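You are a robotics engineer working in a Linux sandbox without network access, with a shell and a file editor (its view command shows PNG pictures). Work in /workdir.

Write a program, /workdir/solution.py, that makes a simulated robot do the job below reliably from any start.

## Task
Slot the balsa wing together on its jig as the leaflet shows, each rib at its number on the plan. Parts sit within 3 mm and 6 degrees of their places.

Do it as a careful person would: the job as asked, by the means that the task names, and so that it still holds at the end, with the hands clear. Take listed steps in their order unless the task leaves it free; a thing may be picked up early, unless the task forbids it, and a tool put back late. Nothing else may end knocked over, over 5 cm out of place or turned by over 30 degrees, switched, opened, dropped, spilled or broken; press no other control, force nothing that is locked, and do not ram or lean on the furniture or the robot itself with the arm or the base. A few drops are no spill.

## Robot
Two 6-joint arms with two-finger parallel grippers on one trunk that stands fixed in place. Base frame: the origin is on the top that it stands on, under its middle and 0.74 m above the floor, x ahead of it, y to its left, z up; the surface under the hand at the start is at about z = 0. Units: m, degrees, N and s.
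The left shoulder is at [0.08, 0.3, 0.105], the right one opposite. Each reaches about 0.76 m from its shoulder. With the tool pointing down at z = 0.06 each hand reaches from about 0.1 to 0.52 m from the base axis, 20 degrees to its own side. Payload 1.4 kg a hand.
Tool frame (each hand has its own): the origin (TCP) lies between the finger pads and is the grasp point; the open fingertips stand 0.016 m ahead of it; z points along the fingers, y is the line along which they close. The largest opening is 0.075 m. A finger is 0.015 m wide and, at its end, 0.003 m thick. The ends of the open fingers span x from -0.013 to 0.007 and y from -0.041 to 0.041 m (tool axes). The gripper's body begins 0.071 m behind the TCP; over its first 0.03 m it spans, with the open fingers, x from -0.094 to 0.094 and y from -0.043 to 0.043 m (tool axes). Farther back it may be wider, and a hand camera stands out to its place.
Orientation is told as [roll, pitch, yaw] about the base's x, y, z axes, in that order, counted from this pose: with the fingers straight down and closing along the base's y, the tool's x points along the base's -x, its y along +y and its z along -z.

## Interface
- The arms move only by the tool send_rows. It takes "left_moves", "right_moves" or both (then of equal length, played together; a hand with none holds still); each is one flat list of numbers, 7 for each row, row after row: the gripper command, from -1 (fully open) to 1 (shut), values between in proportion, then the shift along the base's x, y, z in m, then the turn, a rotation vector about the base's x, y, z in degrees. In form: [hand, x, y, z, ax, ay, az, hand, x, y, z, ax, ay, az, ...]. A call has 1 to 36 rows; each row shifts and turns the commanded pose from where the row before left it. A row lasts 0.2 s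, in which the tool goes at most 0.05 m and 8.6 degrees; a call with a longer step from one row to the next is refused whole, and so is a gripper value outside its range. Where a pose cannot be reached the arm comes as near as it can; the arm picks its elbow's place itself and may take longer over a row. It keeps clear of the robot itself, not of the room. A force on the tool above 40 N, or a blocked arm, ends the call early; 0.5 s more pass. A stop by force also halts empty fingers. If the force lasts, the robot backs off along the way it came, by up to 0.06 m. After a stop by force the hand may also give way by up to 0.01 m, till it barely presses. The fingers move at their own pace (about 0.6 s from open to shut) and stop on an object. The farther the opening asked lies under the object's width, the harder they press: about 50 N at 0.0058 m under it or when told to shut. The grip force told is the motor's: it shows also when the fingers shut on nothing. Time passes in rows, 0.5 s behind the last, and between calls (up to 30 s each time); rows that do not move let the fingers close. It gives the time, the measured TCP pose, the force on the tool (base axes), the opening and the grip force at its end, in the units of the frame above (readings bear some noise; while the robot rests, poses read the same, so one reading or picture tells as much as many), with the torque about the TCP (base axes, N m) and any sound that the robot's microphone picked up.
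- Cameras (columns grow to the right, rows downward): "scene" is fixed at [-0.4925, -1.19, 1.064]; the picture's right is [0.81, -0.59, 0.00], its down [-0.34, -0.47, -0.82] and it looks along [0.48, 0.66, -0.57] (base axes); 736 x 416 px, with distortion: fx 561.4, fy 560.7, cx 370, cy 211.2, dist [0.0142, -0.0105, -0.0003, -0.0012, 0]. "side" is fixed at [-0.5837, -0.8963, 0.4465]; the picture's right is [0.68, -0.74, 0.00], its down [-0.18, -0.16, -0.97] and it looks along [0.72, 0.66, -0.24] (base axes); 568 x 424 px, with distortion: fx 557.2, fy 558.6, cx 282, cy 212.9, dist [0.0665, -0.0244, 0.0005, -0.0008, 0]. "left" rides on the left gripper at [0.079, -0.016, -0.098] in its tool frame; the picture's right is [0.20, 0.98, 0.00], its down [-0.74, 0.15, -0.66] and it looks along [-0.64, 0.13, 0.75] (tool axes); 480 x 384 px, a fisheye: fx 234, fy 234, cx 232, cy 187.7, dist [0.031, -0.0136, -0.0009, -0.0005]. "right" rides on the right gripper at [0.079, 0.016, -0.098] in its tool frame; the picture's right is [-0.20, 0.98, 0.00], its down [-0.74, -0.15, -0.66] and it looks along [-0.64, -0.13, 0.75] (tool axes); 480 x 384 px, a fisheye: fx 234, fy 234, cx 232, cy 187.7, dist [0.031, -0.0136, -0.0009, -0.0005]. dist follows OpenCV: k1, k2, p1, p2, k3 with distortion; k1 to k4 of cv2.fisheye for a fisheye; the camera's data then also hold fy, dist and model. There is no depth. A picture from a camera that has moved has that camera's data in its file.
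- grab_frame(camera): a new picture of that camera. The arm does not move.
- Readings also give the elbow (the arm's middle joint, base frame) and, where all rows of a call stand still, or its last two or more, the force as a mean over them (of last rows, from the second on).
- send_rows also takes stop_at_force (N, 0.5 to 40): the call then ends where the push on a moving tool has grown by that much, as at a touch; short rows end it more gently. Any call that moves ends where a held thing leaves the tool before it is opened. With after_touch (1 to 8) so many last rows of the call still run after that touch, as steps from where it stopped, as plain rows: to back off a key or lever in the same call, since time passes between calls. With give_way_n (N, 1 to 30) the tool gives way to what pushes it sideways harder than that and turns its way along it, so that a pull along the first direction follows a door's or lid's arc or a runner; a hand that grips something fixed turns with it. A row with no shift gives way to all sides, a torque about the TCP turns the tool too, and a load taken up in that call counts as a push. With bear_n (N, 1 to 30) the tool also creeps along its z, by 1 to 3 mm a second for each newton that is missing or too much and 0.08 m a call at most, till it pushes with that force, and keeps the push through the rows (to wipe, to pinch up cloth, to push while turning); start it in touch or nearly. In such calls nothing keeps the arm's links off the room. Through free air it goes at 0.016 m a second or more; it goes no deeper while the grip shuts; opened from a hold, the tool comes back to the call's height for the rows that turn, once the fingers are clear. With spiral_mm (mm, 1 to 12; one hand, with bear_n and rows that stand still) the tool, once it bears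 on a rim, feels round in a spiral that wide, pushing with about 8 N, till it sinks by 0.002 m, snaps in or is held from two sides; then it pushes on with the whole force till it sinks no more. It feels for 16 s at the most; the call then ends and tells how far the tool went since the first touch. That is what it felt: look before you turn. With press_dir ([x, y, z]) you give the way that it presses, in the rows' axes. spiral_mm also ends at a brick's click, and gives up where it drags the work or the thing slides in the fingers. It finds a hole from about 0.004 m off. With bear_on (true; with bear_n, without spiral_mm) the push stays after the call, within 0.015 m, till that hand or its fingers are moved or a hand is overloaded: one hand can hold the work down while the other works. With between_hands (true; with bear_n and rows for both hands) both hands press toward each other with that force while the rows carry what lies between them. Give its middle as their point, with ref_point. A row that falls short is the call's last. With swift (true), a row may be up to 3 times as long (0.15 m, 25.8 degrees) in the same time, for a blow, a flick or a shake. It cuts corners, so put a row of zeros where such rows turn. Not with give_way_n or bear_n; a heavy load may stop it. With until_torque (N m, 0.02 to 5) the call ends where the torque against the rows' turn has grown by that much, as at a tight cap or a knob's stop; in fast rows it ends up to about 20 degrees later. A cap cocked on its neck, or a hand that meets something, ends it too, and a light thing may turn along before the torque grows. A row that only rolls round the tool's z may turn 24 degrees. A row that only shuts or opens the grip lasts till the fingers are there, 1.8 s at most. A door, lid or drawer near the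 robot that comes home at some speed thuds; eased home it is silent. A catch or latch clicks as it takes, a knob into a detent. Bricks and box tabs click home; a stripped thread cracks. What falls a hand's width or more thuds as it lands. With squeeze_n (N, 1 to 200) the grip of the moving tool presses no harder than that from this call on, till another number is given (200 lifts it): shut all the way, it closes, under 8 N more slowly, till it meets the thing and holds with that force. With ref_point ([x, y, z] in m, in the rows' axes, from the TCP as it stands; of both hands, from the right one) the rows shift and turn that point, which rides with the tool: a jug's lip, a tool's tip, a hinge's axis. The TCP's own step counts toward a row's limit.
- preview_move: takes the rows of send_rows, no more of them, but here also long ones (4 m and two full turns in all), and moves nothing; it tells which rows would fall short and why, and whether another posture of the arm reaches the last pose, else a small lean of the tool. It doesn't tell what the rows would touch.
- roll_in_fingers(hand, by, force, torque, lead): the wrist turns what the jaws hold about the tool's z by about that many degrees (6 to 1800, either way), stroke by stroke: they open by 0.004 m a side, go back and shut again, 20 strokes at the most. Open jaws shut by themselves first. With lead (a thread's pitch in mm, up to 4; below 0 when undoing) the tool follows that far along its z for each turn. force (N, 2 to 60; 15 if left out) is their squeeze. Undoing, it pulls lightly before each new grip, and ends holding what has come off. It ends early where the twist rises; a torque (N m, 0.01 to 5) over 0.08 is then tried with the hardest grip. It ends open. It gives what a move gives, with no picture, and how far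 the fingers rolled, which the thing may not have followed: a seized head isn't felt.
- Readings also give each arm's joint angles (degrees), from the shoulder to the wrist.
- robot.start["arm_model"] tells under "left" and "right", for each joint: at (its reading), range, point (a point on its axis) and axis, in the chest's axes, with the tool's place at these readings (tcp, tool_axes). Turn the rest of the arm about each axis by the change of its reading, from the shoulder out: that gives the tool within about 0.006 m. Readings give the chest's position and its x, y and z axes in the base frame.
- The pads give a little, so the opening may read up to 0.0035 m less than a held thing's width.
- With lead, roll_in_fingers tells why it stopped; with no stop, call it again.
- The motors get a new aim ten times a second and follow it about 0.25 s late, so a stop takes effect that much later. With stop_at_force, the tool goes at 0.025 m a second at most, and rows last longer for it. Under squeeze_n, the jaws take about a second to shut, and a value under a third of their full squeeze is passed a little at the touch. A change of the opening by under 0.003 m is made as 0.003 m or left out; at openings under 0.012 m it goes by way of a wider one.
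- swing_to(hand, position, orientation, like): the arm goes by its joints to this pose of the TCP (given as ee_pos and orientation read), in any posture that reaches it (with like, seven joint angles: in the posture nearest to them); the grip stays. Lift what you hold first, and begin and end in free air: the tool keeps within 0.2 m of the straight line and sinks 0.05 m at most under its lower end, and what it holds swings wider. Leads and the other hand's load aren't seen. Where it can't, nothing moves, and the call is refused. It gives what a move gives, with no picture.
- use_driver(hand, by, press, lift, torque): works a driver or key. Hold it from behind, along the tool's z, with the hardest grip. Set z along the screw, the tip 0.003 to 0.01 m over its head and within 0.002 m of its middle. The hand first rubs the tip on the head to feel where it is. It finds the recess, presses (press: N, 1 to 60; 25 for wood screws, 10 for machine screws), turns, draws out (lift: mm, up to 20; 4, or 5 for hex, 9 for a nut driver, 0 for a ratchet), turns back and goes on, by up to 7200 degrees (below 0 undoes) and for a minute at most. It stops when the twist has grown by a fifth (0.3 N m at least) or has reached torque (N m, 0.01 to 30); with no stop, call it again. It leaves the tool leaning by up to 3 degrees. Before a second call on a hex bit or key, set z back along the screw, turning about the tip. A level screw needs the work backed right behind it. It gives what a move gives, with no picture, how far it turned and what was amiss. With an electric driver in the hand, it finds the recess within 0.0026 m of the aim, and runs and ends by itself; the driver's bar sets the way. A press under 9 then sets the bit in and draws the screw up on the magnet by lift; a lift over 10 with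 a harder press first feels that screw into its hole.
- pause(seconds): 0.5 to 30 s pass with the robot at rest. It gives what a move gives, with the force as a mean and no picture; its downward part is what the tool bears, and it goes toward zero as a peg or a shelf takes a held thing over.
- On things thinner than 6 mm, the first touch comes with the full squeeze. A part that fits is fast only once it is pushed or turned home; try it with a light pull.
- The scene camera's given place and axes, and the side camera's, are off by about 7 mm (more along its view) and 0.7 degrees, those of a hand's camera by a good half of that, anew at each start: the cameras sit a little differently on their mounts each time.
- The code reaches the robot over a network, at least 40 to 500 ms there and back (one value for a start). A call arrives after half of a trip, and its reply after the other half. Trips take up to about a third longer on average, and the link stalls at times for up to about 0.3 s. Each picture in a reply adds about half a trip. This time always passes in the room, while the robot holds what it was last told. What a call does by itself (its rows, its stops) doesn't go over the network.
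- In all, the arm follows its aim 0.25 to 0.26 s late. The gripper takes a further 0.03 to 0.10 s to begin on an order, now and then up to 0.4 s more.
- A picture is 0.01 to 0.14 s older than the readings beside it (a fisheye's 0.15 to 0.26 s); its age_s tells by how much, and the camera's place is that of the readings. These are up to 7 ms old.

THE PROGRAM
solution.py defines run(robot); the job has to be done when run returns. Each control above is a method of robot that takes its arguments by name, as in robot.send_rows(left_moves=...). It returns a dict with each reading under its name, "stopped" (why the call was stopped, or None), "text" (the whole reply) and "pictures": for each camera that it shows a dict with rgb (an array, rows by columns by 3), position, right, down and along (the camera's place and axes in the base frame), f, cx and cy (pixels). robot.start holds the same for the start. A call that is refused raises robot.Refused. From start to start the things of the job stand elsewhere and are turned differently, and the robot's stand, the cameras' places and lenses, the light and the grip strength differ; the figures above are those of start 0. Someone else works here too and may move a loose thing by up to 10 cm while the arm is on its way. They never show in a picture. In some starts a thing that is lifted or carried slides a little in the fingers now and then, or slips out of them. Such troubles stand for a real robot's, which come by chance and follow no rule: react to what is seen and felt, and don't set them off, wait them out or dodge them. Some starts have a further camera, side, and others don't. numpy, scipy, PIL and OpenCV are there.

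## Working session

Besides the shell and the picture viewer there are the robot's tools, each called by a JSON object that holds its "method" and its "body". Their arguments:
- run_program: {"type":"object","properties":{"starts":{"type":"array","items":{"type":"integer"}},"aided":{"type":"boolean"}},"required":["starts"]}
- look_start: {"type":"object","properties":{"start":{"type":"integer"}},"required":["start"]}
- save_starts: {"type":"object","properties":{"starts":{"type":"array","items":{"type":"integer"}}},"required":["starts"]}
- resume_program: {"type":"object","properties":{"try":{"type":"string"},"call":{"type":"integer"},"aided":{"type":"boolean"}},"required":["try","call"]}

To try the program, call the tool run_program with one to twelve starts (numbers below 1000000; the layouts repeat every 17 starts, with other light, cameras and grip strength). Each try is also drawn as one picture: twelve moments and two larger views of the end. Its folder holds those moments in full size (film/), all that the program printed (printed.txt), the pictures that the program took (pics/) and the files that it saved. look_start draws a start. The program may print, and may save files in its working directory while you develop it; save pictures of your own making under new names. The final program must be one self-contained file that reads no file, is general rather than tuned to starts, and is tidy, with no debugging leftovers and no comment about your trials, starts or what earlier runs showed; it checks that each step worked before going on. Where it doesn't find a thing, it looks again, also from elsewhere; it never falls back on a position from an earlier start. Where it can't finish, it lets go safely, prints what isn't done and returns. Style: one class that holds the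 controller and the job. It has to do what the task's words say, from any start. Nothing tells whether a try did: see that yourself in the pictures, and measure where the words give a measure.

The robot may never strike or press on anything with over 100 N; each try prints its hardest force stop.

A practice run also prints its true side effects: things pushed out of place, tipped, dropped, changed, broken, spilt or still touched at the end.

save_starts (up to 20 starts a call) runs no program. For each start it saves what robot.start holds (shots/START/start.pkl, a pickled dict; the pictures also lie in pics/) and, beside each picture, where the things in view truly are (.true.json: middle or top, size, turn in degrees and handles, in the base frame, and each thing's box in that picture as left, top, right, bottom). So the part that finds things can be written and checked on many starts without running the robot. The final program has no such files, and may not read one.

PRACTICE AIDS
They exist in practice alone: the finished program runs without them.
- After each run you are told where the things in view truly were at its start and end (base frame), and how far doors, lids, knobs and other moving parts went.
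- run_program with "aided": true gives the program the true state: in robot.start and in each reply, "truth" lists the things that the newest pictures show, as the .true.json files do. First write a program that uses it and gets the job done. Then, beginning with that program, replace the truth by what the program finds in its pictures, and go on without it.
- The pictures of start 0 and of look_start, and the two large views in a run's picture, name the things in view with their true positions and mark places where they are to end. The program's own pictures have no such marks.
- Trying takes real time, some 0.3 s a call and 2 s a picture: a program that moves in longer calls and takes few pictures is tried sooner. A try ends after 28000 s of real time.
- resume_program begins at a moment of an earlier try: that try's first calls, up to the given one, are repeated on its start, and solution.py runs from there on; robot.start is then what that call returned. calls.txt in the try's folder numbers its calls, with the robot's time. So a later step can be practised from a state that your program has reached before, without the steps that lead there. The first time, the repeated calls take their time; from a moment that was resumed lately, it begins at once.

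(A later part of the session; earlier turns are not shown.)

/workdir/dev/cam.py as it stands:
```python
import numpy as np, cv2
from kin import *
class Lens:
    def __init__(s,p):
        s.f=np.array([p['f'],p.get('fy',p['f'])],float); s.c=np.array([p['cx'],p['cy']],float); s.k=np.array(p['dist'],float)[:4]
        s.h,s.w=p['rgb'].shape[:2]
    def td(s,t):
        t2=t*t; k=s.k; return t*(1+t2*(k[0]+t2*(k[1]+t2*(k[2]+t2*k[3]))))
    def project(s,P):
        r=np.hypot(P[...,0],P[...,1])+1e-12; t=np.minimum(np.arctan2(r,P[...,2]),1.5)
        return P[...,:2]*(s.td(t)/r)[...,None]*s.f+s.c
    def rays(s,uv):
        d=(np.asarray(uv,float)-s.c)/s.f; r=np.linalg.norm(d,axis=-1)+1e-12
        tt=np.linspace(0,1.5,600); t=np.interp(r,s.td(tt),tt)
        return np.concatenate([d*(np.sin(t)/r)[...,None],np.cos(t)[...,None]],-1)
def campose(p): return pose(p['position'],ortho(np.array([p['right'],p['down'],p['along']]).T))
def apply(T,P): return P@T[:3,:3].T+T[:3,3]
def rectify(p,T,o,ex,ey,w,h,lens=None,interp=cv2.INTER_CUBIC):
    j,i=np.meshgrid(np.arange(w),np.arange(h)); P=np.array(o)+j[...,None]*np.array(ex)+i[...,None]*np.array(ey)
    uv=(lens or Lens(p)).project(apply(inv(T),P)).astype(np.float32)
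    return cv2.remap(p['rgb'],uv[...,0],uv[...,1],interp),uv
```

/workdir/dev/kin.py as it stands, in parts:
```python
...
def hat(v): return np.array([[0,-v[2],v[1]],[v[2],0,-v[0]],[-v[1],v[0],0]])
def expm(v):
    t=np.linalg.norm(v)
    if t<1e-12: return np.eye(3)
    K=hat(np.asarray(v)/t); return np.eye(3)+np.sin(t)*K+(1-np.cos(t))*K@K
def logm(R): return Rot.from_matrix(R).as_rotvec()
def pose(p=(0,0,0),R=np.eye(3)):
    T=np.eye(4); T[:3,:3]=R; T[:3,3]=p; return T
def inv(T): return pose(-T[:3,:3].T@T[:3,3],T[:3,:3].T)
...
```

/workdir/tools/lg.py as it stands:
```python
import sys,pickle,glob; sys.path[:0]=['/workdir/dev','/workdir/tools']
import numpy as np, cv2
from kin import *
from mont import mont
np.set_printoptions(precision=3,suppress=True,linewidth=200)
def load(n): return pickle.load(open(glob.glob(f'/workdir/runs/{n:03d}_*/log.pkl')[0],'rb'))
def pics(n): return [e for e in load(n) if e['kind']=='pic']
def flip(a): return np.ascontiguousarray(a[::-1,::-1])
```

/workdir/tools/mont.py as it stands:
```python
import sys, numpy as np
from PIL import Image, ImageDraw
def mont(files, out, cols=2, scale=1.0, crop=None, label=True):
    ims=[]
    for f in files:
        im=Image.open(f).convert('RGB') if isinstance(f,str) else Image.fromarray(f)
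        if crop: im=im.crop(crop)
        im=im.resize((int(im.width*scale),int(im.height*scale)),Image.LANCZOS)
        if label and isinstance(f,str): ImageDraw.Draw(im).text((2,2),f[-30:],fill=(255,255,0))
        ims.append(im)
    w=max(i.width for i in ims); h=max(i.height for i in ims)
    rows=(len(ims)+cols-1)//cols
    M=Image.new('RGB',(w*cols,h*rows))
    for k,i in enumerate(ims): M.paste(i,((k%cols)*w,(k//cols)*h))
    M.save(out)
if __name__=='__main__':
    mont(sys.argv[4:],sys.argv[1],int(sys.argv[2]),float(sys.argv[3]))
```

View /workdir/v/a.png

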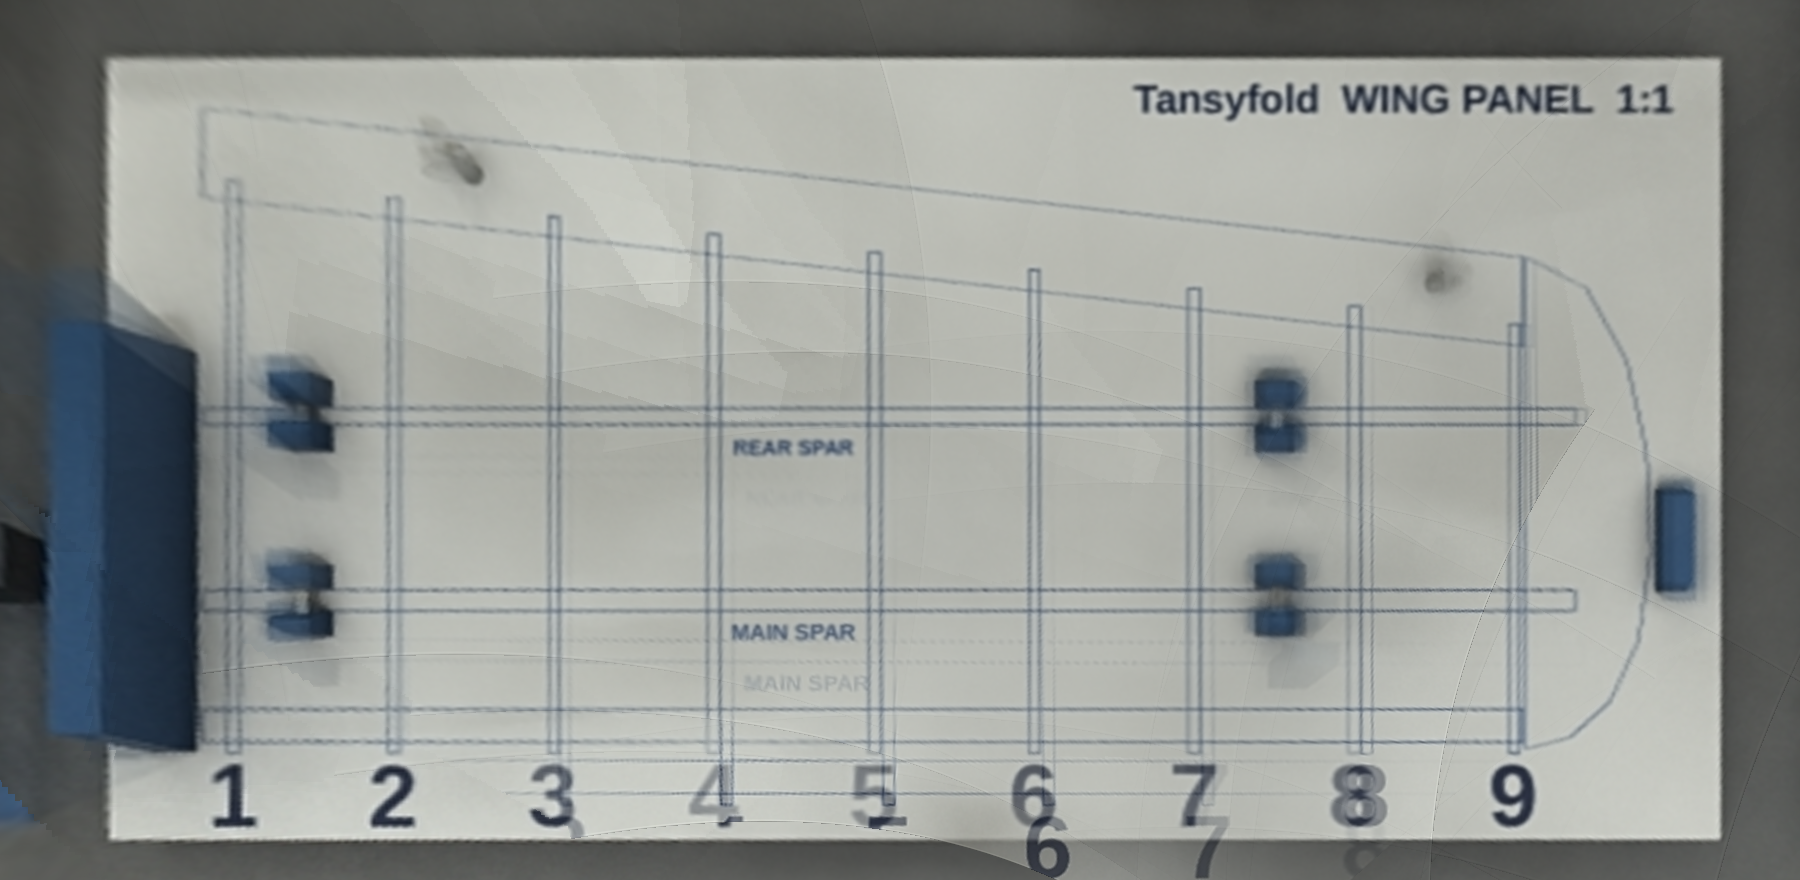

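```bash
cd /workdir; cat > dev/vis.py <<'E'
import numpy as np, cv2
from kin import *
from cam import campose, apply, rectify
COLOURS=dict(table=(.50,.50,.50),paper=(1,1,1),board=(.45,.30,.20),blue=(.27,.46,.72),steel=(.68,.68,.66),rack=(.30,.30,.31),
    balsa=(1.05,.90,.62),ply=(.98,.74,.48),dowel=(.95,.72,.45),walnut=(.60,.39,.28),cedar=(.86,.49,.33),finger=(.33,.33,.34))
class Lens:
    def __init__(s,p):
        s.f=np.array([p['f'],p.get('fy',p['f'])],float); s.c=np.array([p['cx'],p['cy']],float); k=np.array(p['dist'],float)[:4]
        s.h,s.w=p['rgb'].shape[:2]
        s.th=np.linspace(0,np.pi,2000); t2=np.minimum(s.th,1.25)**2
        s.td=s.th*(1+t2*(k[0]+t2*(k[1]+t2*(k[2]+t2*k[3]))))
        s.rows=int(s.c[1]+0.42*s.f[1])
        u,v=np.meshgrid(np.arange(2*s.w)/2-.25,np.arange(2*s.rows)/2-.25)
        s.fine=s.rays(np.stack([u,v],-1)).reshape(-1,3).T.astype(np.float32).copy()
    def project(s,P):
        r=np.hypot(P[...,0],P[...,1])+1e-12
        return P[...,:2]*(np.interp(np.arctan2(r,P[...,2]),s.th,s.td)/r)[...,None]*s.f+s.c
    def rays(s,uv):
        d=(np.asarray(uv,float)-s.c)/s.f; r=np.linalg.norm(d,axis=-1)+1e-12; t=np.interp(r,s.td,s.th)
        return np.concatenate([d*(np.sin(t)/r)[...,None],np.cos(t)[...,None]],-1)
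def unit(v): return v/(np.linalg.norm(v,axis=-1,keepdims=True)+1e-15)
def spread(n):
    owner=np.repeat(np.arange(len(n)),n); return owner,np.arange(len(owner))-np.repeat(np.cumsum(n)-n,n)
def rect(a,b,c,d): return [(a,c),(b,c),(b,d),(a,d)]
def ring(a,b,r,n=16): return [(a+r*np.cos(t),b+r*np.sin(t)) for t in np.arange(n)*2*np.pi/n]
class Shape:
    def __init__(s): s.N=[];s.O=[];s.C=[];s.E=[];s.L=[]
    def face(s,loop,mat):
        s.N.append(unit(np.cross(loop-loop[0],np.roll(loop,-1,0)-loop[0]).sum(0))); s.O.append(loop.mean(0)); s.C.append(COLOURS[mat]); return len(s.N)-1
    def loft(s,mat,*pairs):
        for k,(A,B) in enumerate(pairs):
            A=np.array(A,float)/1e3;B=np.array(B,float)/1e3
            if (np.cross(A,np.roll(A,-1,0)).sum(0)@(B-A).mean(0)>0)!=(k==0): A,B=A[::-1],B[::-1]
            if k==0: lo,hi=s.face(A[::-1],mat),s.face(B,mat)
            n=len(A); w=[s.face(np.array([A[i-1],A[i],B[i],B[i-1]]),mat) for i in range(n)]
            for i in range(n): s.E+=[(A[i-1],A[i],lo,w[i]),(B[i-1],B[i],hi,w[i]),(A[i],B[i],w[i],w[(i+1)%n])]
        return s
    def prism(s,mat,axis,lo,hi,*loops):
        return s.loft(mat,*[[np.insert(np.array(l,float),axis,v,1) for v in(lo,hi)] for l in loops])
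    def box(s,mat,x,y,z): return s.prism(mat,2,*z,rect(*x,*y))
    def line(s,a,b,half=0): s.L.append((np.array(a)/1e3,np.array(b)/1e3,half/1e3)); return s
    def done(s):
        s.N,s.O,s.C=map(np.array,(s.N,s.O,s.C))
        s.A,s.B=(np.array([e[k] for e in s.E+s.L]) for k in(0,1)); s.ne=len(s.E)
        s.F=np.array([e[2:] for e in s.E]+[(1,1)]*len(s.L)); s.half=np.array([0]*s.ne+[l[2] for l in s.L])
        s.sharp=(s.N[s.F[:,0]]*s.N[s.F[:,1]]).sum(1)<0.85
        ln=np.linalg.norm(s.B-s.A,axis=1); s.D=unit(s.B-s.A)
        n=np.ceil(ln[:s.ne]/0.006+1e-9).astype(int); s.se,k=spread(n); d=(s.B-s.A)[s.se]/n[s.se,None]
        s.seg=np.stack([s.A[s.se]+d*k[:,None],np.where((k+1==n[s.se])[:,None],s.B[s.se],s.A[s.se]+d*(k[:,None]+1))],1)
        n=np.ceil(ln/np.where(ln>0.03,0.004,0.002)-.3).astype(int).clip(1); s.pe,k=spread(n); s.pt=(k+.7)/(n[s.pe]+.4)
        s.P=s.A[s.pe]+(s.B-s.A)[s.pe]*s.pt[:,None]; s.pl=(ln/(n+.4))[s.pe]
        return s
def sample(im,uv):
    q=uv.astype(np.float32).reshape(len(uv),-1,2)
    return cv2.remap(im,q,None,cv2.INTER_CUBIC,borderMode=cv2.BORDER_REPLICATE).reshape(uv.shape[:-1]+im.shape[2:])
METRIC=np.array([[1/3,1/3,1/3],[1.6,0,-1.6],[1.2,-2.4,1.2]],np.float32)
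class View:
    def __init__(s,pic,lens,blur=0.9,blocked=None):
        s.lens=lens; s.rgb=pic['rgb'][:lens.rows]; s.im=cv2.GaussianBlur(s.rgb.astype(np.float32),(0,0),0.5); s.blur=blur
        u,v=np.meshgrid(np.arange(lens.w),np.arange(lens.rows))
        s.open=(np.hypot(u-lens.c[0],v-lens.c[1])<1.03*lens.f[0])
        s.open[:2]=s.open[-2:]=False; s.open[:,:2]=s.open[:,-2:]=False
        if blocked is not None: s.open&=blocked[:lens.rows]==0
        s.white=200.
    def render(s,bodies,up):
        """bodies: name -> (shape, pose in the camera); up: the vertical in the camera."""
        L=s.lens; W,H=2*L.w,2*L.rows; segs=[];own=[];planes=[np.zeros((1,3))];cols=[np.array([COLOURS['table']])]; s.first={}; s.front={}; s.bodies=dict(bodies); nf=1
        for name,(sh,T) in bodies.items():
            N=sh.N@T[:3,:3].T; d=(N*apply(T,sh.O)).sum(1); front=d<-1e-6
            uv=2*L.project(apply(T,sh.seg))+.5
            for k in(0,1):
                f=sh.F[sh.se,k]; segs.append(uv[front[f]]); own.append(f[front[f]]+nf)
            planes.append(N/np.minimum(d,-1e-6)[:,None]); cols.append(sh.C*(0.62+0.38*(N@up))[:,None])
            s.first[name]=nf; s.front[name]=front; nf+=len(N)
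        segs,own,planes,cols=map(np.concatenate,(segs,own,planes,cols)); s.cols=cols
        r=np.ceil(np.sort(segs[:,:,1],1)).clip(0,H).astype(int); i,k=spread(r[:,1]-r[:,0]); row=r[i,0]+k; a,b=segs[i,0],segs[i,1]
        x=np.ceil(a[:,0]+(row-a[:,1])*(b[:,0]-a[:,0])/(b[:,1]-a[:,1])).clip(0,W).astype(int)
        key=np.sort((own[i]*H+row)*(W+1)+x); n=key[1::2]-key[::2]; fr,x0=np.divmod(key[::2],W+1); f,row=np.divmod(fr,H)
        px=np.arange(n.sum())+np.repeat(row*W+x0-np.cumsum(n)+n,n); planes=planes.astype(np.float32)
        near=sum(np.repeat(planes[f,k],n)*L.fine[k][px] for k in range(3))
        z=np.zeros(W*H,np.float32); np.maximum.at(z,px,near); top=near>=z[px]
        lab=np.zeros(W*H,np.int32); lab[px[top]]=np.repeat(f.astype(np.int32),n)[top]; s.label=lab.reshape(H,W)
        syn=cv2.resize(np.take((cols*s.white).astype(np.float32),s.label,0),(L.w,L.rows),interpolation=cv2.INTER_AREA)
        s.syn=cv2.GaussianBlur(syn,(0,0),np.hypot(s.blur,.5))
    def at(s,im,uv,k=1):
        return im[((uv[...,1]+.5)*k).astype(int).clip(0,im.shape[0]-1),((uv[...,0]+.5)*k).astype(int).clip(0,im.shape[1]-1)]
    def frame(s,sh,T,i):
        P=apply(T,sh.P[i]); uv=s.lens.project(P); t=s.lens.project(P+(sh.D[sh.pe[i]]*sh.pl[i,None])@T[:3,:3].T*.01)-uv
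        return P,uv,t*100,unit(t[:,::-1]*[1,-1])
    def profile(s,im,uv,t,n,reach):
        ss=np.arange(-reach,reach+.1,1.)
        return sample(im,uv[:,None,None]+t[:,None,None]*np.array([-.3,0,.3])[:,None,None]+n[:,None,None]*ss[:,None]).mean(1).clip(0)
    def marks(s,name):
        """The body's edge samples that show in the drawing, with the step of colour expected at each."""
        sh,T=s.bodies[name]; fr=s.front[name][sh.F]; isline=np.arange(len(fr))>=sh.ne
        i=np.nonzero((fr.any(1)&(sh.sharp|~fr.all(1)|isline))[sh.pe])[0]
        P,uv,t,n=s.frame(sh,T,i); ok=s.at(s.open,uv)&(np.linalg.norm(t,axis=1)>.8)
        line=isline[sh.pe[i]]; w=np.where(line,6,.45)[:,None]
        own=[((s.at(s.label,uv+k*n*w,2)-s.first[name])[:,None]==sh.F[sh.pe[i]]).any(1) for k in(-1,1)]
        both=fr.all(1)[sh.pe[i]]; differ=s.at(s.label,uv-n*w,2)!=s.at(s.label,uv+n*w,2)
        ok&=np.where(both,own[0]&own[1],own[0]^own[1])&(differ|line)
        i,uv,t,n,line=(a[ok] for a in(i,uv,t,n,line))
        if not len(i): return None
        pr=s.profile(s.syn,uv,t,n,2); step=pr[:,3]-pr[:,1]; jump=np.log((pr[:,4]+8)/(pr[:,0]+8))@METRIC.T
        dirn=unit(step@METRIC.T@METRIC*.35+step); y=((pr[:,2:]-pr[:,:-2])*dirn[:,None]).sum(2)
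        y=np.log(y.clip(.1)); curv=2*y[:,1]-y[:,0]-y[:,2]; bias=np.where(line,0,.5*(y[:,2]-y[:,0])/curv.clip(.02))
        ok=line|((np.linalg.norm(jump,axis=1)>.17)&(abs(bias)<.7)&(curv>.1))
        return dict(i=i[ok],line=line[ok],jump=jump[ok],dirn=dirn[ok],bias=bias[ok]) if ok.sum()>3 else None
    def find(s,sh,T,m,reach):
        """Candidate places of each mark along its normal: offsets, their quality, and the rows that tie them to a twist."""
        i=m['i']; P,uv,t,n=s.frame(sh,T,i); reach=int(np.ceil(reach))
        g=np.stack([((s.lens.project(P+e*1e-5)-uv)*n).sum(1)/1e-5 for e in T[:3,:3].T],1)
        pr=s.profile(s.im,uv,t,n,reach+2)
        y=((pr[:,2:]-pr[:,:-2])*m['dirn'][:,None]).sum(2)
        lg=np.log(pr+8)@METRIC.T; seen=lg[:,4:]-lg[:,:-4]; e=m['jump'][:,None]
        q=(2*(seen*e).sum(2)/((seen**2).sum(2)+(e**2).sum(2)+.004)).clip(0)**2
        ln=m['line']
        if ln.any():
            half=abs((g[ln]*np.cross(sh.D[sh.pe[i[ln]]],[0,0,1])).sum(1))*sh.half[sh.pe[i[ln]]]; red=np.log(s.im[...,0]+8)
            a=[s.profile(red,uv[ln]+k*n[ln]*half[:,None],t[ln],n[ln],reach+3) for k in(-1,1)]
            r=[(b[:,4:]+b[:,:-4])/2-b[:,2:-2] for b in a]; slope=sum(abs(b[:,4:]-b[:,:-4]) for b in a)[:,1:-1]
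            y[ln]=(r[0]+r[1])*100+5; r=[(b[:,1:-1]/.04).clip(0,1) for b in r]
            q[ln]=((r[0]+r[1])/2)**1.5*(slope<.25)*(y[ln][:,1:-1]<70)
        peak=(y[:,1:-1]>y[:,:-2])&(y[:,1:-1]>=y[:,2:]); y=np.log(y.clip(.1))
        off=np.arange(-reach,reach+1)+.5*(y[:,2:]-y[:,:-2])/(2*y[:,1:-1]-y[:,2:]-y[:,:-2]).clip(.02)
        q=q*peak*(q>.15)*s.at(s.open,uv[:,None]+n[:,None]*np.arange(-reach,reach+1)[:,None])
        k=np.argsort(-q,1)[:,:2+(reach>4)+(reach>12)]
        return dict(J=np.hstack([g,np.cross(sh.P[i],g)]),off=np.take_along_axis(off,k,1)-m['bias'][:,None],q=np.take_along_axis(q,k,1),
                    size=np.linalg.norm(t,axis=1).clip(0,4)/4,uv=uv,n=n)
    def align(s,name,cov,T0=None,rng=np.random.default_rng(0)):
        """Fit the body's pose in the camera, starting from the belief (T0, cov; twists in the body's axes)."""
        sh,T=s.bodies[name]; T=T0=T if T0 is None else T0; m=s.marks(name)
        if m is None: return None
        root=np.linalg.cholesky(cov+1e-14*np.eye(6)); c=s.find(sh,T,m,2)
        sig=np.percentile(np.linalg.norm(c['J']@root,axis=1),85); u=np.zeros(6)
        for rep in range(3 if sig>.4 else 0):
            c=s.find(sh,T,m,min(3*sig+2,40)); k=rng.permutation(len(c['q']))[:500]
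            A=(c['J'][k]@root).astype(np.float32); off=(c['off'][k]+(A@u)[:,None]).T.astype(np.float32); q=(c['q']*c['size'][:,None])[k].T.astype(np.float32)
            U=rng.normal(size=(64,6))*1.2; U[0]=u; AA=(A[:,:,None]*A[:,None]).reshape(-1,36)
            for tau in np.geomspace(max(sig*.6,1.),.6,9):
                d=off-(U.astype(np.float32)@A.T)[:,None]; w=q*np.exp(-np.minimum(d*d/np.float32(2*tau*tau),30)); score=w.max(1).sum(1)-(U*U).sum(1)*.5
                w/=(w.sum(1,keepdims=True)+.3)*np.float32(tau*tau)
                U=np.linalg.solve((w.sum(1)@AA).reshape(-1,6,6)+np.eye(6),((w*off).sum(1)@A)[...,None])[...,0]
            new=U[score.argmax()]; moved=abs(A@(new-u)).mean(); u=new; T=bump(T0,root@u)
            if moved<.7: break
        grp=np.unique(sh.pe[m['i']]*100+(sh.pt[m['i']]*np.linalg.norm(sh.B-sh.A,axis=1)[sh.pe[m['i']]]/.04).astype(int),return_inverse=True)[1]
        for rep in range(2):
            c=s.find(sh,T,m,2); ii=np.arange(len(grp)); A=c['J']@root; d=np.zeros(6); scale=np.linalg.norm(c['J'][:,:3],axis=1)
            for it in range(4):
                r=c['off']-(A@d)[:,None]; w=c['q']/(1+(r/.7)**2)**2; k=w.argmax(1); hit=w[ii,k]; off=c['off'][ii,k]
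                w=hit*c['size']; w=w/(.25**2+np.bincount(grp,w)[grp]*(.12**2+(scale*5e-5)**2))
                d=np.linalg.solve(A.T@(A*w[:,None])+np.eye(6),A.T@(w*off)-u)
            if rep==0: u=u+d; T=bump(T0,root@u)
        J=c['J']; solid=~m['line']
        return dict(T=T,H=J.T@(J*w[:,None]),b=J.T@(w*off),best=bump(T,root@d),chi=np.linalg.norm(u+d),n=c['size'][solid].sum(),match=(hit*c['size'])[solid].sum()/(c['size'][solid].sum()+1e-9),
                    i=m['i'],uv=c['uv']+c['n']*off[:,None],nrm=c['n'],w=w,hit=hit,res=off-A@d,line=m['line'])
def bump(T,x): return T@pose(x[:3],expm(x[3:]))
def twist(T): return np.r_[T[:3,3],logm(T[:3,:3])]
E
cat > dev/model.py <<'E'
from vis import *
G=dict(bx0=-60,bx1=135.6,by0=-211.8,by1=191.8,xr=44,le=-31.3,te=81.85,tes=4.5,tew=22.2,
 rsx0=-37.5,rsx1=62.2,rsy0=169.4,rsy1=181.4,rsh=24, tsx0=3,tsx1=27,tsy0=-203.6,tsy1=-195.6,tsh=8,
 py0=140,py1=-100,pw=5,pgm=3,pgr=2.5,pt=6,ph=9,pc=2,pch=2,p1x=105,p1y=100,p2x=79,p2y=-140,pinr=2,pinh=10)
def jig(g=G):
    g=type('g',(),g); s=Shape()
    s.box('paper',(g.bx0,g.bx1),(g.by0,g.by1),(0,12)); s.C[2:]=[COLOURS['board']]*4
    s.box('blue',(g.rsx0,g.rsx1),(g.rsy0,g.rsy1),(12,12+g.rsh)).box('blue',(g.tsx0,g.tsx1),(g.tsy0,g.tsy1),(12,12+g.tsh))
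    for y in(g.py0,g.py1):
        for x,gap in((0,g.pgm),(g.xr,g.pgr)):
            for k in(-1,1):
                s.prism('blue',1,y-g.pw,y+g.pw,[(x+k*(gap+a),12+b) for a,b in((0,0),(g.pt,0),(g.pt,g.ph),(g.pc,g.ph),(0,g.ph-g.pch))])
    for x,y in((g.p1x,g.p1y),(g.p2x,g.p2y)): s.prism('steel',2,12,12+g.pinh,ring(x,y,g.pinr,12))
    for k in range(8): s.line((-37,160-40*k,12),(104-4.5*k,160-40*k,12),1.55)
    for x,h,e in((0,2.55,-174),(g.xr,2.05,-174),(g.le,4.05,-160)): s.line((x,167,12),(x,e,12),h)
    for x in(g.te,g.te+g.tew): s.line((x+4*g.tes,160,12),(x-4*g.tes,-160,12))
    return s.done()
E
cat > tools/show.py <<'E'
from lg import *
from vis import *
def overlay(v,fits,k=3,syn=False):
    im=cv2.resize(np.ascontiguousarray(v.rgb if not syn else v.syn.clip(0,255).astype(np.uint8)),None,fx=k,fy=k,interpolation=cv2.INTER_CUBIC)
    for name,f in fits.items():
        if f is None: continue
        sh=v.bodies[name][0]; uv=v.lens.project(apply(f['best'],sh.P[f['i']]))
        for p,h in zip(uv,f['hit']): cv2.circle(im,tuple(int(a) for a in((p+.5)*k-.5)*16),20,(0,255,0) if h>.5 else (255,255,0) if h>.15 else (255,0,0),-1,cv2.LINE_AA,4)
    return flip(im)
E
cat > /tmp/b.py <<'E'
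import sys,time; sys.path.insert(0,'/workdir/tools')
from show import *
from model import *
P=pics(3); T,g,M,X,Q=pickle.load(open('/tmp/T3.pkl','rb')); J=pose([0.265,-0.01,0],expm([0,0,.02])); S=jig(); lens=Lens(P[0]['pic']); ims=[]; out={}
for i in T:
    t=time.time(); p=P[i]['pic']; v=View(p,lens,1.2 if P[i]['cam']=='left' else .6,M[P[i]['cam']]); C=inv(campose(p))@J
    for rep in range(2):
        v.render({'jig':(S,C)},C[:3,2]); t1=time.time()
        c=inv(C)[:3,3]; Ad=np.eye(6); Ad[:3,3:]=hat(c); cov=Ad@np.diag([.007]*3+[.03]*3)**2@Ad.T*(1 if rep==0 else .01)
        f=v.align('jig',cov); C=f['best']
    out[i]=C; d=twist(C@T[i])
    print(i,round(f['n']),round(f['match'],2),round(f['hit'][f['line']].mean(),2),round(np.median(abs(f['res'])),2),d[:3]*1e3,np.degrees(d[3:]),round(time.time()-t,2),round(time.time()-t1,2))
    if i in(28,55,14,52): ims.append(overlay(v,{'jig':f},2))
mont(ims,'/workdir/v/a.png',2,1); pickle.dump(out,open('/tmp/C3.pkl','wb'))
E
OMP_NUM_THREADS=1 python3 /tmp/b.py
```

```text
10 193 0.55 0.7 0.22 [ 1.414 -0.235 -0.066] [0.016 0.048 0.025] 0.21 0.05
11 157 0.55 0.72 0.18 [ 1.374 -0.326 -0.144] [0.007 0.062 0.035] 0.15 0.04
12 93 0.74 0.96 0.06 [1.509 0.045 0.133] [0.163 0.008 0.005] 0.09 0.02
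13 164 0.59 0.73 0.19 [ 1.309 -0.158 -0.139] [0.035 0.062 0.029] 0.18 0.05
14 202 0.56 0.66 0.23 [ 1.243 -0.113 -0.122] [0.047 0.085 0.014] 0.24 0.06
15 249 0.6 0.67 0.2 [ 1.618 -0.362 -0.217] [-0.03  -0.029  0.034] 0.24 0.06
16 357 0.58 0.69 0.2 [ 1.682 -0.469 -0.189] [-0.061 -0.023  0.003] 0.27 0.08
17 245 0.52 0.72 0.25 [ 1.338 -0.409 -0.223] [-0.042  0.04   0.001] 0.3 0.07
18 117 0.71 0.88 0.07 [1.824 0.035 0.137] [ 0.185 -0.073 -0.032] 0.16 0.04
19 144 0.67 0.83 0.1 [ 1.541 -0.325 -0.153] [-0.008 -0.008  0.011] 0.14 0.04
20 200 0.6 0.74 0.17 [0.957 1.011 0.696] [ 0.01  -0.042 -0.031] 0.21 0.05
21 194 0.57 0.79 0.19 [ 0.219 -1.267 -0.481] [ 0.034 -0.007 -0.01 ] 0.2 0.05
22 182 0.57 0.77 0.16 [0.494 1.312 0.908] [-0.02  -0.045 -0.023] 0.18 0.05
23 163 0.64 0.77 0.14 [0.98  1.334 1.606] [ 0.129 -0.263 -0.104] 0.23 0.07
24 132 0.61 0.64 0.19 [0.576 1.065 0.806] [-0.024 -0.085 -0.037] 0.2 0.05
25 124 0.69 0.62 0.21 [0.508 1.037 0.804] [-0.043 -0.069 -0.048] 0.21 0.06
26 181 0.58 0.67 0.24 [0.561 1.249 0.93 ] [ 0.01  -0.071 -0.037] 0.21 0.05
27 201 0.46 0.61 0.25 [-0.623 -1.334 -1.142] [-0.185  0.098  0.051] 0.19 0.05
28 231 0.51 0.54 0.29 [ -4.777  -5.05  -11.125] [0.205 0.277 0.295] 0.21 0.06
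29 225 0.51 0.58 0.3 [ 1.342 -0.327 -0.111] [0.033 0.035 0.014] 0.22 0.06
30 249 0.6 0.69 0.21 [ 1.513 -0.182 -0.141] [0.026 0.02  0.   ] 0.23 0.06
47 278 0.42 0.73 0.2 [ 1.777 -0.068  0.324] [-0.049 -0.073 -0.037] 0.2 0.05
48 170 0.45 0.79 0.12 [1.405 0.153 0.209] [-0.011  0.037  0.018] 0.22 0.04
49 68 0.73 0.98 0.06 [1.299 1.777 1.464] [0.785 0.041 0.098] 0.07 0.02
50 127 0.66 0.9 0.09 [ 1.014 -0.026  0.105] [-0.061  0.154  0.054] 0.13 0.03
51 211 0.44 0.75 0.17 [ 1.401 -0.201  0.194] [-0.105  0.036  0.   ] 0.21 0.06
52 254 0.5 0.68 0.21 [1.776 0.075 0.215] [-0.01  -0.057 -0.017] 0.25 0.06
53 333 0.5 0.71 0.19 [ 1.765 -0.04   0.243] [-0.052 -0.033 -0.032] 0.25 0.06
54 211 0.47 0.76 0.14 [1.397 0.165 0.25 ] [0.011 0.022 0.009] 0.21 0.05
55 278 0.4 0.54 0.38 [ 0.104 -1.939 -0.699] [-0.306  0.046 -0.083] 0.19 0.05
56 230 0.38 0.61 0.29 [ 0.517 -1.29  -0.864] [-0.101 -0.056 -0.097] 0.24 0.08
57 184 0.54 0.76 0.14 [ 0.608 -0.881 -0.651] [ 0.151 -0.062 -0.114] 0.27 0.07
58 158 0.63 0.66 0.18 [ 0.281 -1.286 -0.962] [-0.053  0.005 -0.025] 0.19 0.05
59 192 0.63 0.61 0.17 [ 1.635 -0.873 -1.019] [ 0.018 -0.226 -0.258] 0.2 0.06
60 339 0.41 0.55 0.27 [ 0.169 -0.161 -0.251] [-0.029  0.011 -0.071] 0.22 0.06
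61 239 0.36 0.61 0.23 [ 1.263 -0.024  0.101] [-0.049  0.1    0.01 ] 0.25 0.05
62 114 0.59 0.93 0.1 [1.152 0.1   0.121] [-0.028  0.128  0.053] 0.13 0.03
63 181 0.5 0.72 0.15 [1.898 0.906 0.705] [ 0.208 -0.075 -0.012] 0.18 0.05
```

View /workdir/v/a.png

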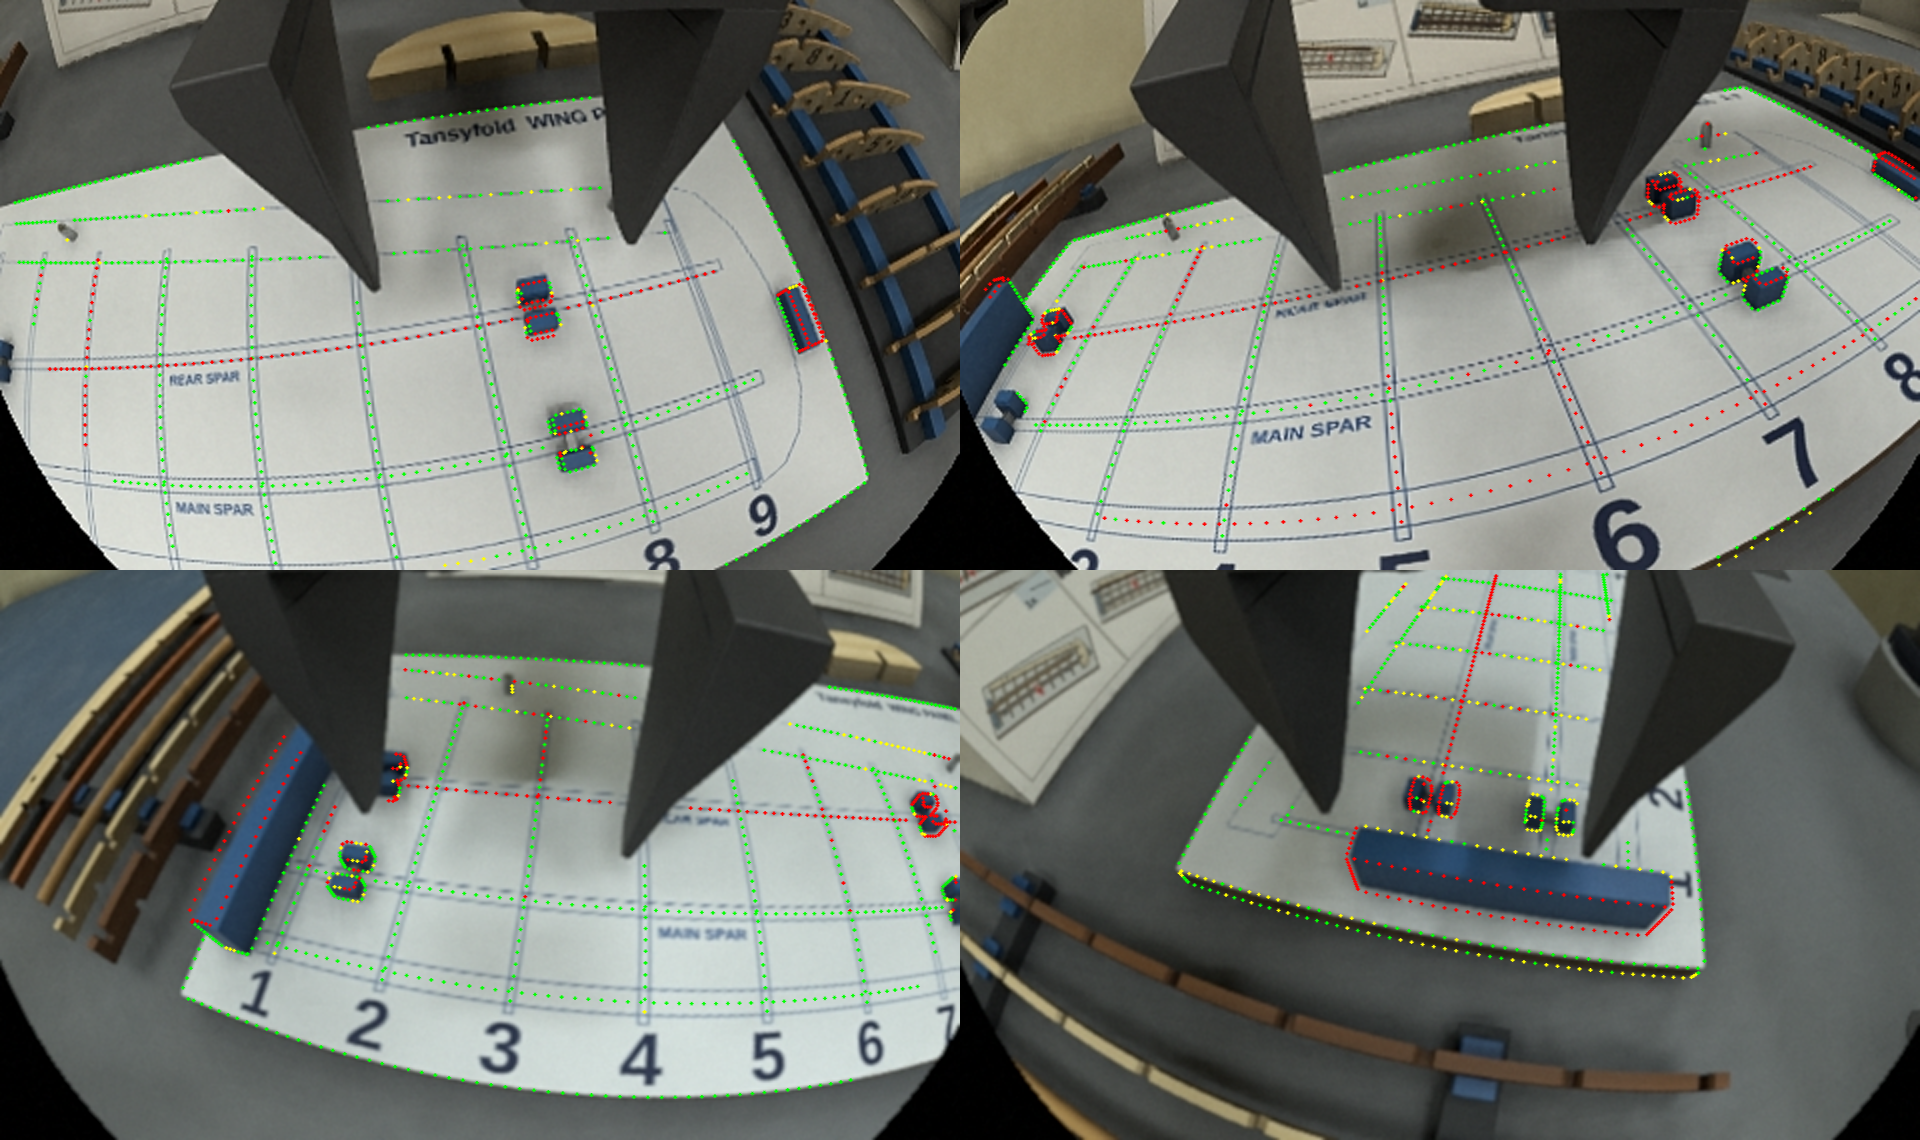

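```bash
cd /workdir; cat > tools/ba.py <<'E'
from show import *
def ba(views,Cs,build,g,free,reach=2,tau=.7,prior=None,iters=3,fixcam=False,gsig=5.,names=None,up=None):
    """views: {i:View}; Cs: {i: world in camera}; build(g,i)->{name:(shape,pose)} """
    B={};Bd={}
    def get(i):
        k=getattr(views[i],'key',0)
        if k not in B: B[k]=build(g,k); Bd[k]=[build({**g,f:g[f]+.02},k) for f in free]
        return B[k],Bd[k]
    rows={}
    for i,v in views.items():
        b,bd=get(i); v.render({n:(sh,Cs[i]@T) for n,(sh,T) in b.items()},Cs[i][:3,2] if up is None else up[i]); R=[]
        for n,(sh,T) in b.items():
            if names and n not in names: continue
            m=v.marks(n)
            if m is None: continue
            c=v.find(sh,Cs[i]@T,m,reach); gw=c['J'][:,:3]@T[:3,:3].T; e=sh.pe[m['i']]; t=sh.pt[m['i']][:,None]; Pw=apply(T,sh.P[m['i']])
            Jg=np.zeros((len(e),len(free)))
            for k,d in enumerate(bd):
                s2,T2=d[n]
                if s2 is not sh or not np.array_equal(T,T2): Jg[:,k]=((apply(T2,s2.A[e]*(1-t)+s2.B[e]*t)-Pw)*gw).sum(1)/.02
            R.append((np.hstack([gw,np.cross(Pw,gw),Jg]),c['off'],c['q']*c['size'][:,None]))
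        if R: rows[i]=[np.concatenate(a) for a in zip(*R)]
    n=6*len(rows)+len(free); d=np.zeros(n)
    for it in range(iters):
        H=np.zeros((n,n)); b=np.zeros(n); res=[]
        for a,(i,(J,off,q)) in enumerate(rows.items()):
            ix=np.r_[6*a:6*a+6,6*len(rows):n]; r=off-(J@d[ix])[:,None]; w=q/(1+(r/tau)**2)**2; k=w.argmax(1); ii=np.arange(len(k)); w=w[ii,k]/.4**2; res.append(r[ii,k][w>1])
            H[np.ix_(ix,ix)]+=J.T@(J*w[:,None]); b[ix]+=J.T@(w*off[ii,k])
            Ad=np.eye(6); Ad[:3,3:]=-hat(inv(Cs[i])[:3,3]); W=Ad.T@np.diag(np.array([.003]*3+[.02]*3)**-2.)@Ad*(1e8 if fixcam else 1)
            H[6*a:6*a+6,6*a:6*a+6]+=W
            if prior: b[6*a:6*a+6]+=W@twist(inv(Cs[i])@prior[i])
        k=np.arange(6*len(rows),n); H[k,k]+=gsig**-2
        d=np.linalg.solve(H,b)
    sd=np.sqrt(np.diag(np.linalg.inv(H)))[6*len(rows):]
    for a,i in enumerate(rows): Cs[i]=bump(Cs[i],d[6*a:6*a+6])
    for f,x in zip(free,d[6*len(rows):]): g[f]=float(g[f]+x)
    r=np.concatenate(res); print('ba',reach,len(r),round(np.median(abs(r)),3))
    return dict(zip(free,sd))
def pg(g,sd): print(','.join(f'{k}={g[k]:.2f}'+('?' if sd[k]>.15 else '') for k in sd))
E
cat > /tmp/c.py <<'E'
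import sys,time; sys.path.insert(0,'/workdir/tools')
from ba import *
from model import *
P=pics(3); T,g,M,X,Q=pickle.load(open('/tmp/T3.pkl','rb')); Cs=pickle.load(open('/tmp/C3.pkl','rb')); lens=Lens(P[0]['pic'])
V={i:View(P[i]['pic'],lens,1.2 if P[i]['cam']=='left' else .6,M[P[i]['cam']]) for i in Cs}
g=dict(G); g.update(xr=46,rsy1=177.5,tsh=5,pt=5.5)
build=lambda g,k:{'jig':(jig(g),np.eye(4))}
for reach,tau in((5,2.5),(3,1.5),(2,1),(2,.7),(2,.5)): sd=ba(V,Cs,build,g,list(g),reach,tau)
pg(g,sd); pickle.dump(Cs,open('/tmp/C3.pkl','wb'))
for h in('left','right'):
    g2=dict(g); C2=dict(Cs)
    for _ in range(2): sd=ba({i:v for i,v in V.items() if P[i]['cam']==h},C2,build,g2,list(g),2,.5)
    pg(g2,sd)
ims=[]
for i,c in((28,(0,-100,16)),(29,(46,-100,16)),(29,(80,-140,16)),(24,(0,-100,16)),(15,(0,-100,16)),(27,(0,-100,16)),(22,(15,-200,16)),(14,(0,-100,16))):
    u=lens.project(apply(Cs[i],np.array(c)/1e3)).astype(int); a=np.pad(V[i].rgb,((40,40),(40,40),(0,0)))[max(u[1],0)+10:max(u[1],0)+70,u[0]+10:u[0]+70]; ims.append(flip(a))
mont(ims,'/workdir/v/a.png',4,7)
E
OMP_NUM_THREADS=1 python3 /tmp/c.py
```

```text
ba 5 23308 0.114
ba 3 23504 0.111
ba 2 23173 0.109
ba 2 22628 0.103
ba 2 21863 0.096
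bx0=-59.89,bx1=135.57,by0=-211.65,by1=191.78,xr=45.99,le=-31.27,te=81.86,tes=4.50,tew=22.19,rsx0=-37.74,rsx1=61.73,rsy0=168.81,rsy1=179.87,rsh=21.82,tsx0=2.18,tsx1=27.88,tsy0=-203.06,tsy1=-195.06,tsh=5.62,py0=140.02,py1=-100.01,pw=4.97,pgm=2.58,pgr=2.45,pt=6.44,ph=7.84,pc=1.36,pch=1.05,p1x=106.07,p1y=99.93,p2x=79.12,p2y=-139.95,pinr=2.42,pinh=10.09?
ba 2 9938 0.093
ba 2 9941 0.092
bx0=-60.07,bx1=135.84,by0=-212.21?,by1=191.84,xr=46.02,le=-31.30,te=81.92,tes=4.52,tew=22.24,rsx0=-37.79,rsx1=61.75,rsy0=168.83,rsy1=179.91,rsh=21.80,tsx0=2.10?,tsx1=27.45?,tsy0=-204.96?,tsy1=-196.27?,tsh=5.17?,py0=140.02,py1=-100.06,pw=4.91,pgm=2.65,pgr=2.49,pt=6.35,ph=7.78,pc=1.17,pch=0.95,p1x=106.19,p1y=99.95,p2x=79.15?,p2y=-140.24?,pinr=2.44,pinh=10.07?
ba 2 12000 0.089
ba 2 11998 0.089
bx0=-59.84,bx1=135.44,by0=-211.55,by1=191.60,xr=45.98,le=-31.27,te=81.83,tes=4.51,tew=22.17,rsx0=-37.84,rsx1=61.87,rsy0=168.93,rsy1=180.34?,rsh=21.64,tsx0=2.18,tsx1=27.87,tsy0=-202.99,tsy1=-195.00,tsh=5.63,py0=140.04,py1=-100.00,pw=5.00,pgm=2.52,pgr=2.42,pt=6.52,ph=7.92,pc=1.35,pch=1.24,p1x=106.08?,p1y=99.88?,p2x=79.10,p2y=-139.91,pinr=2.42,pinh=10.13?
```

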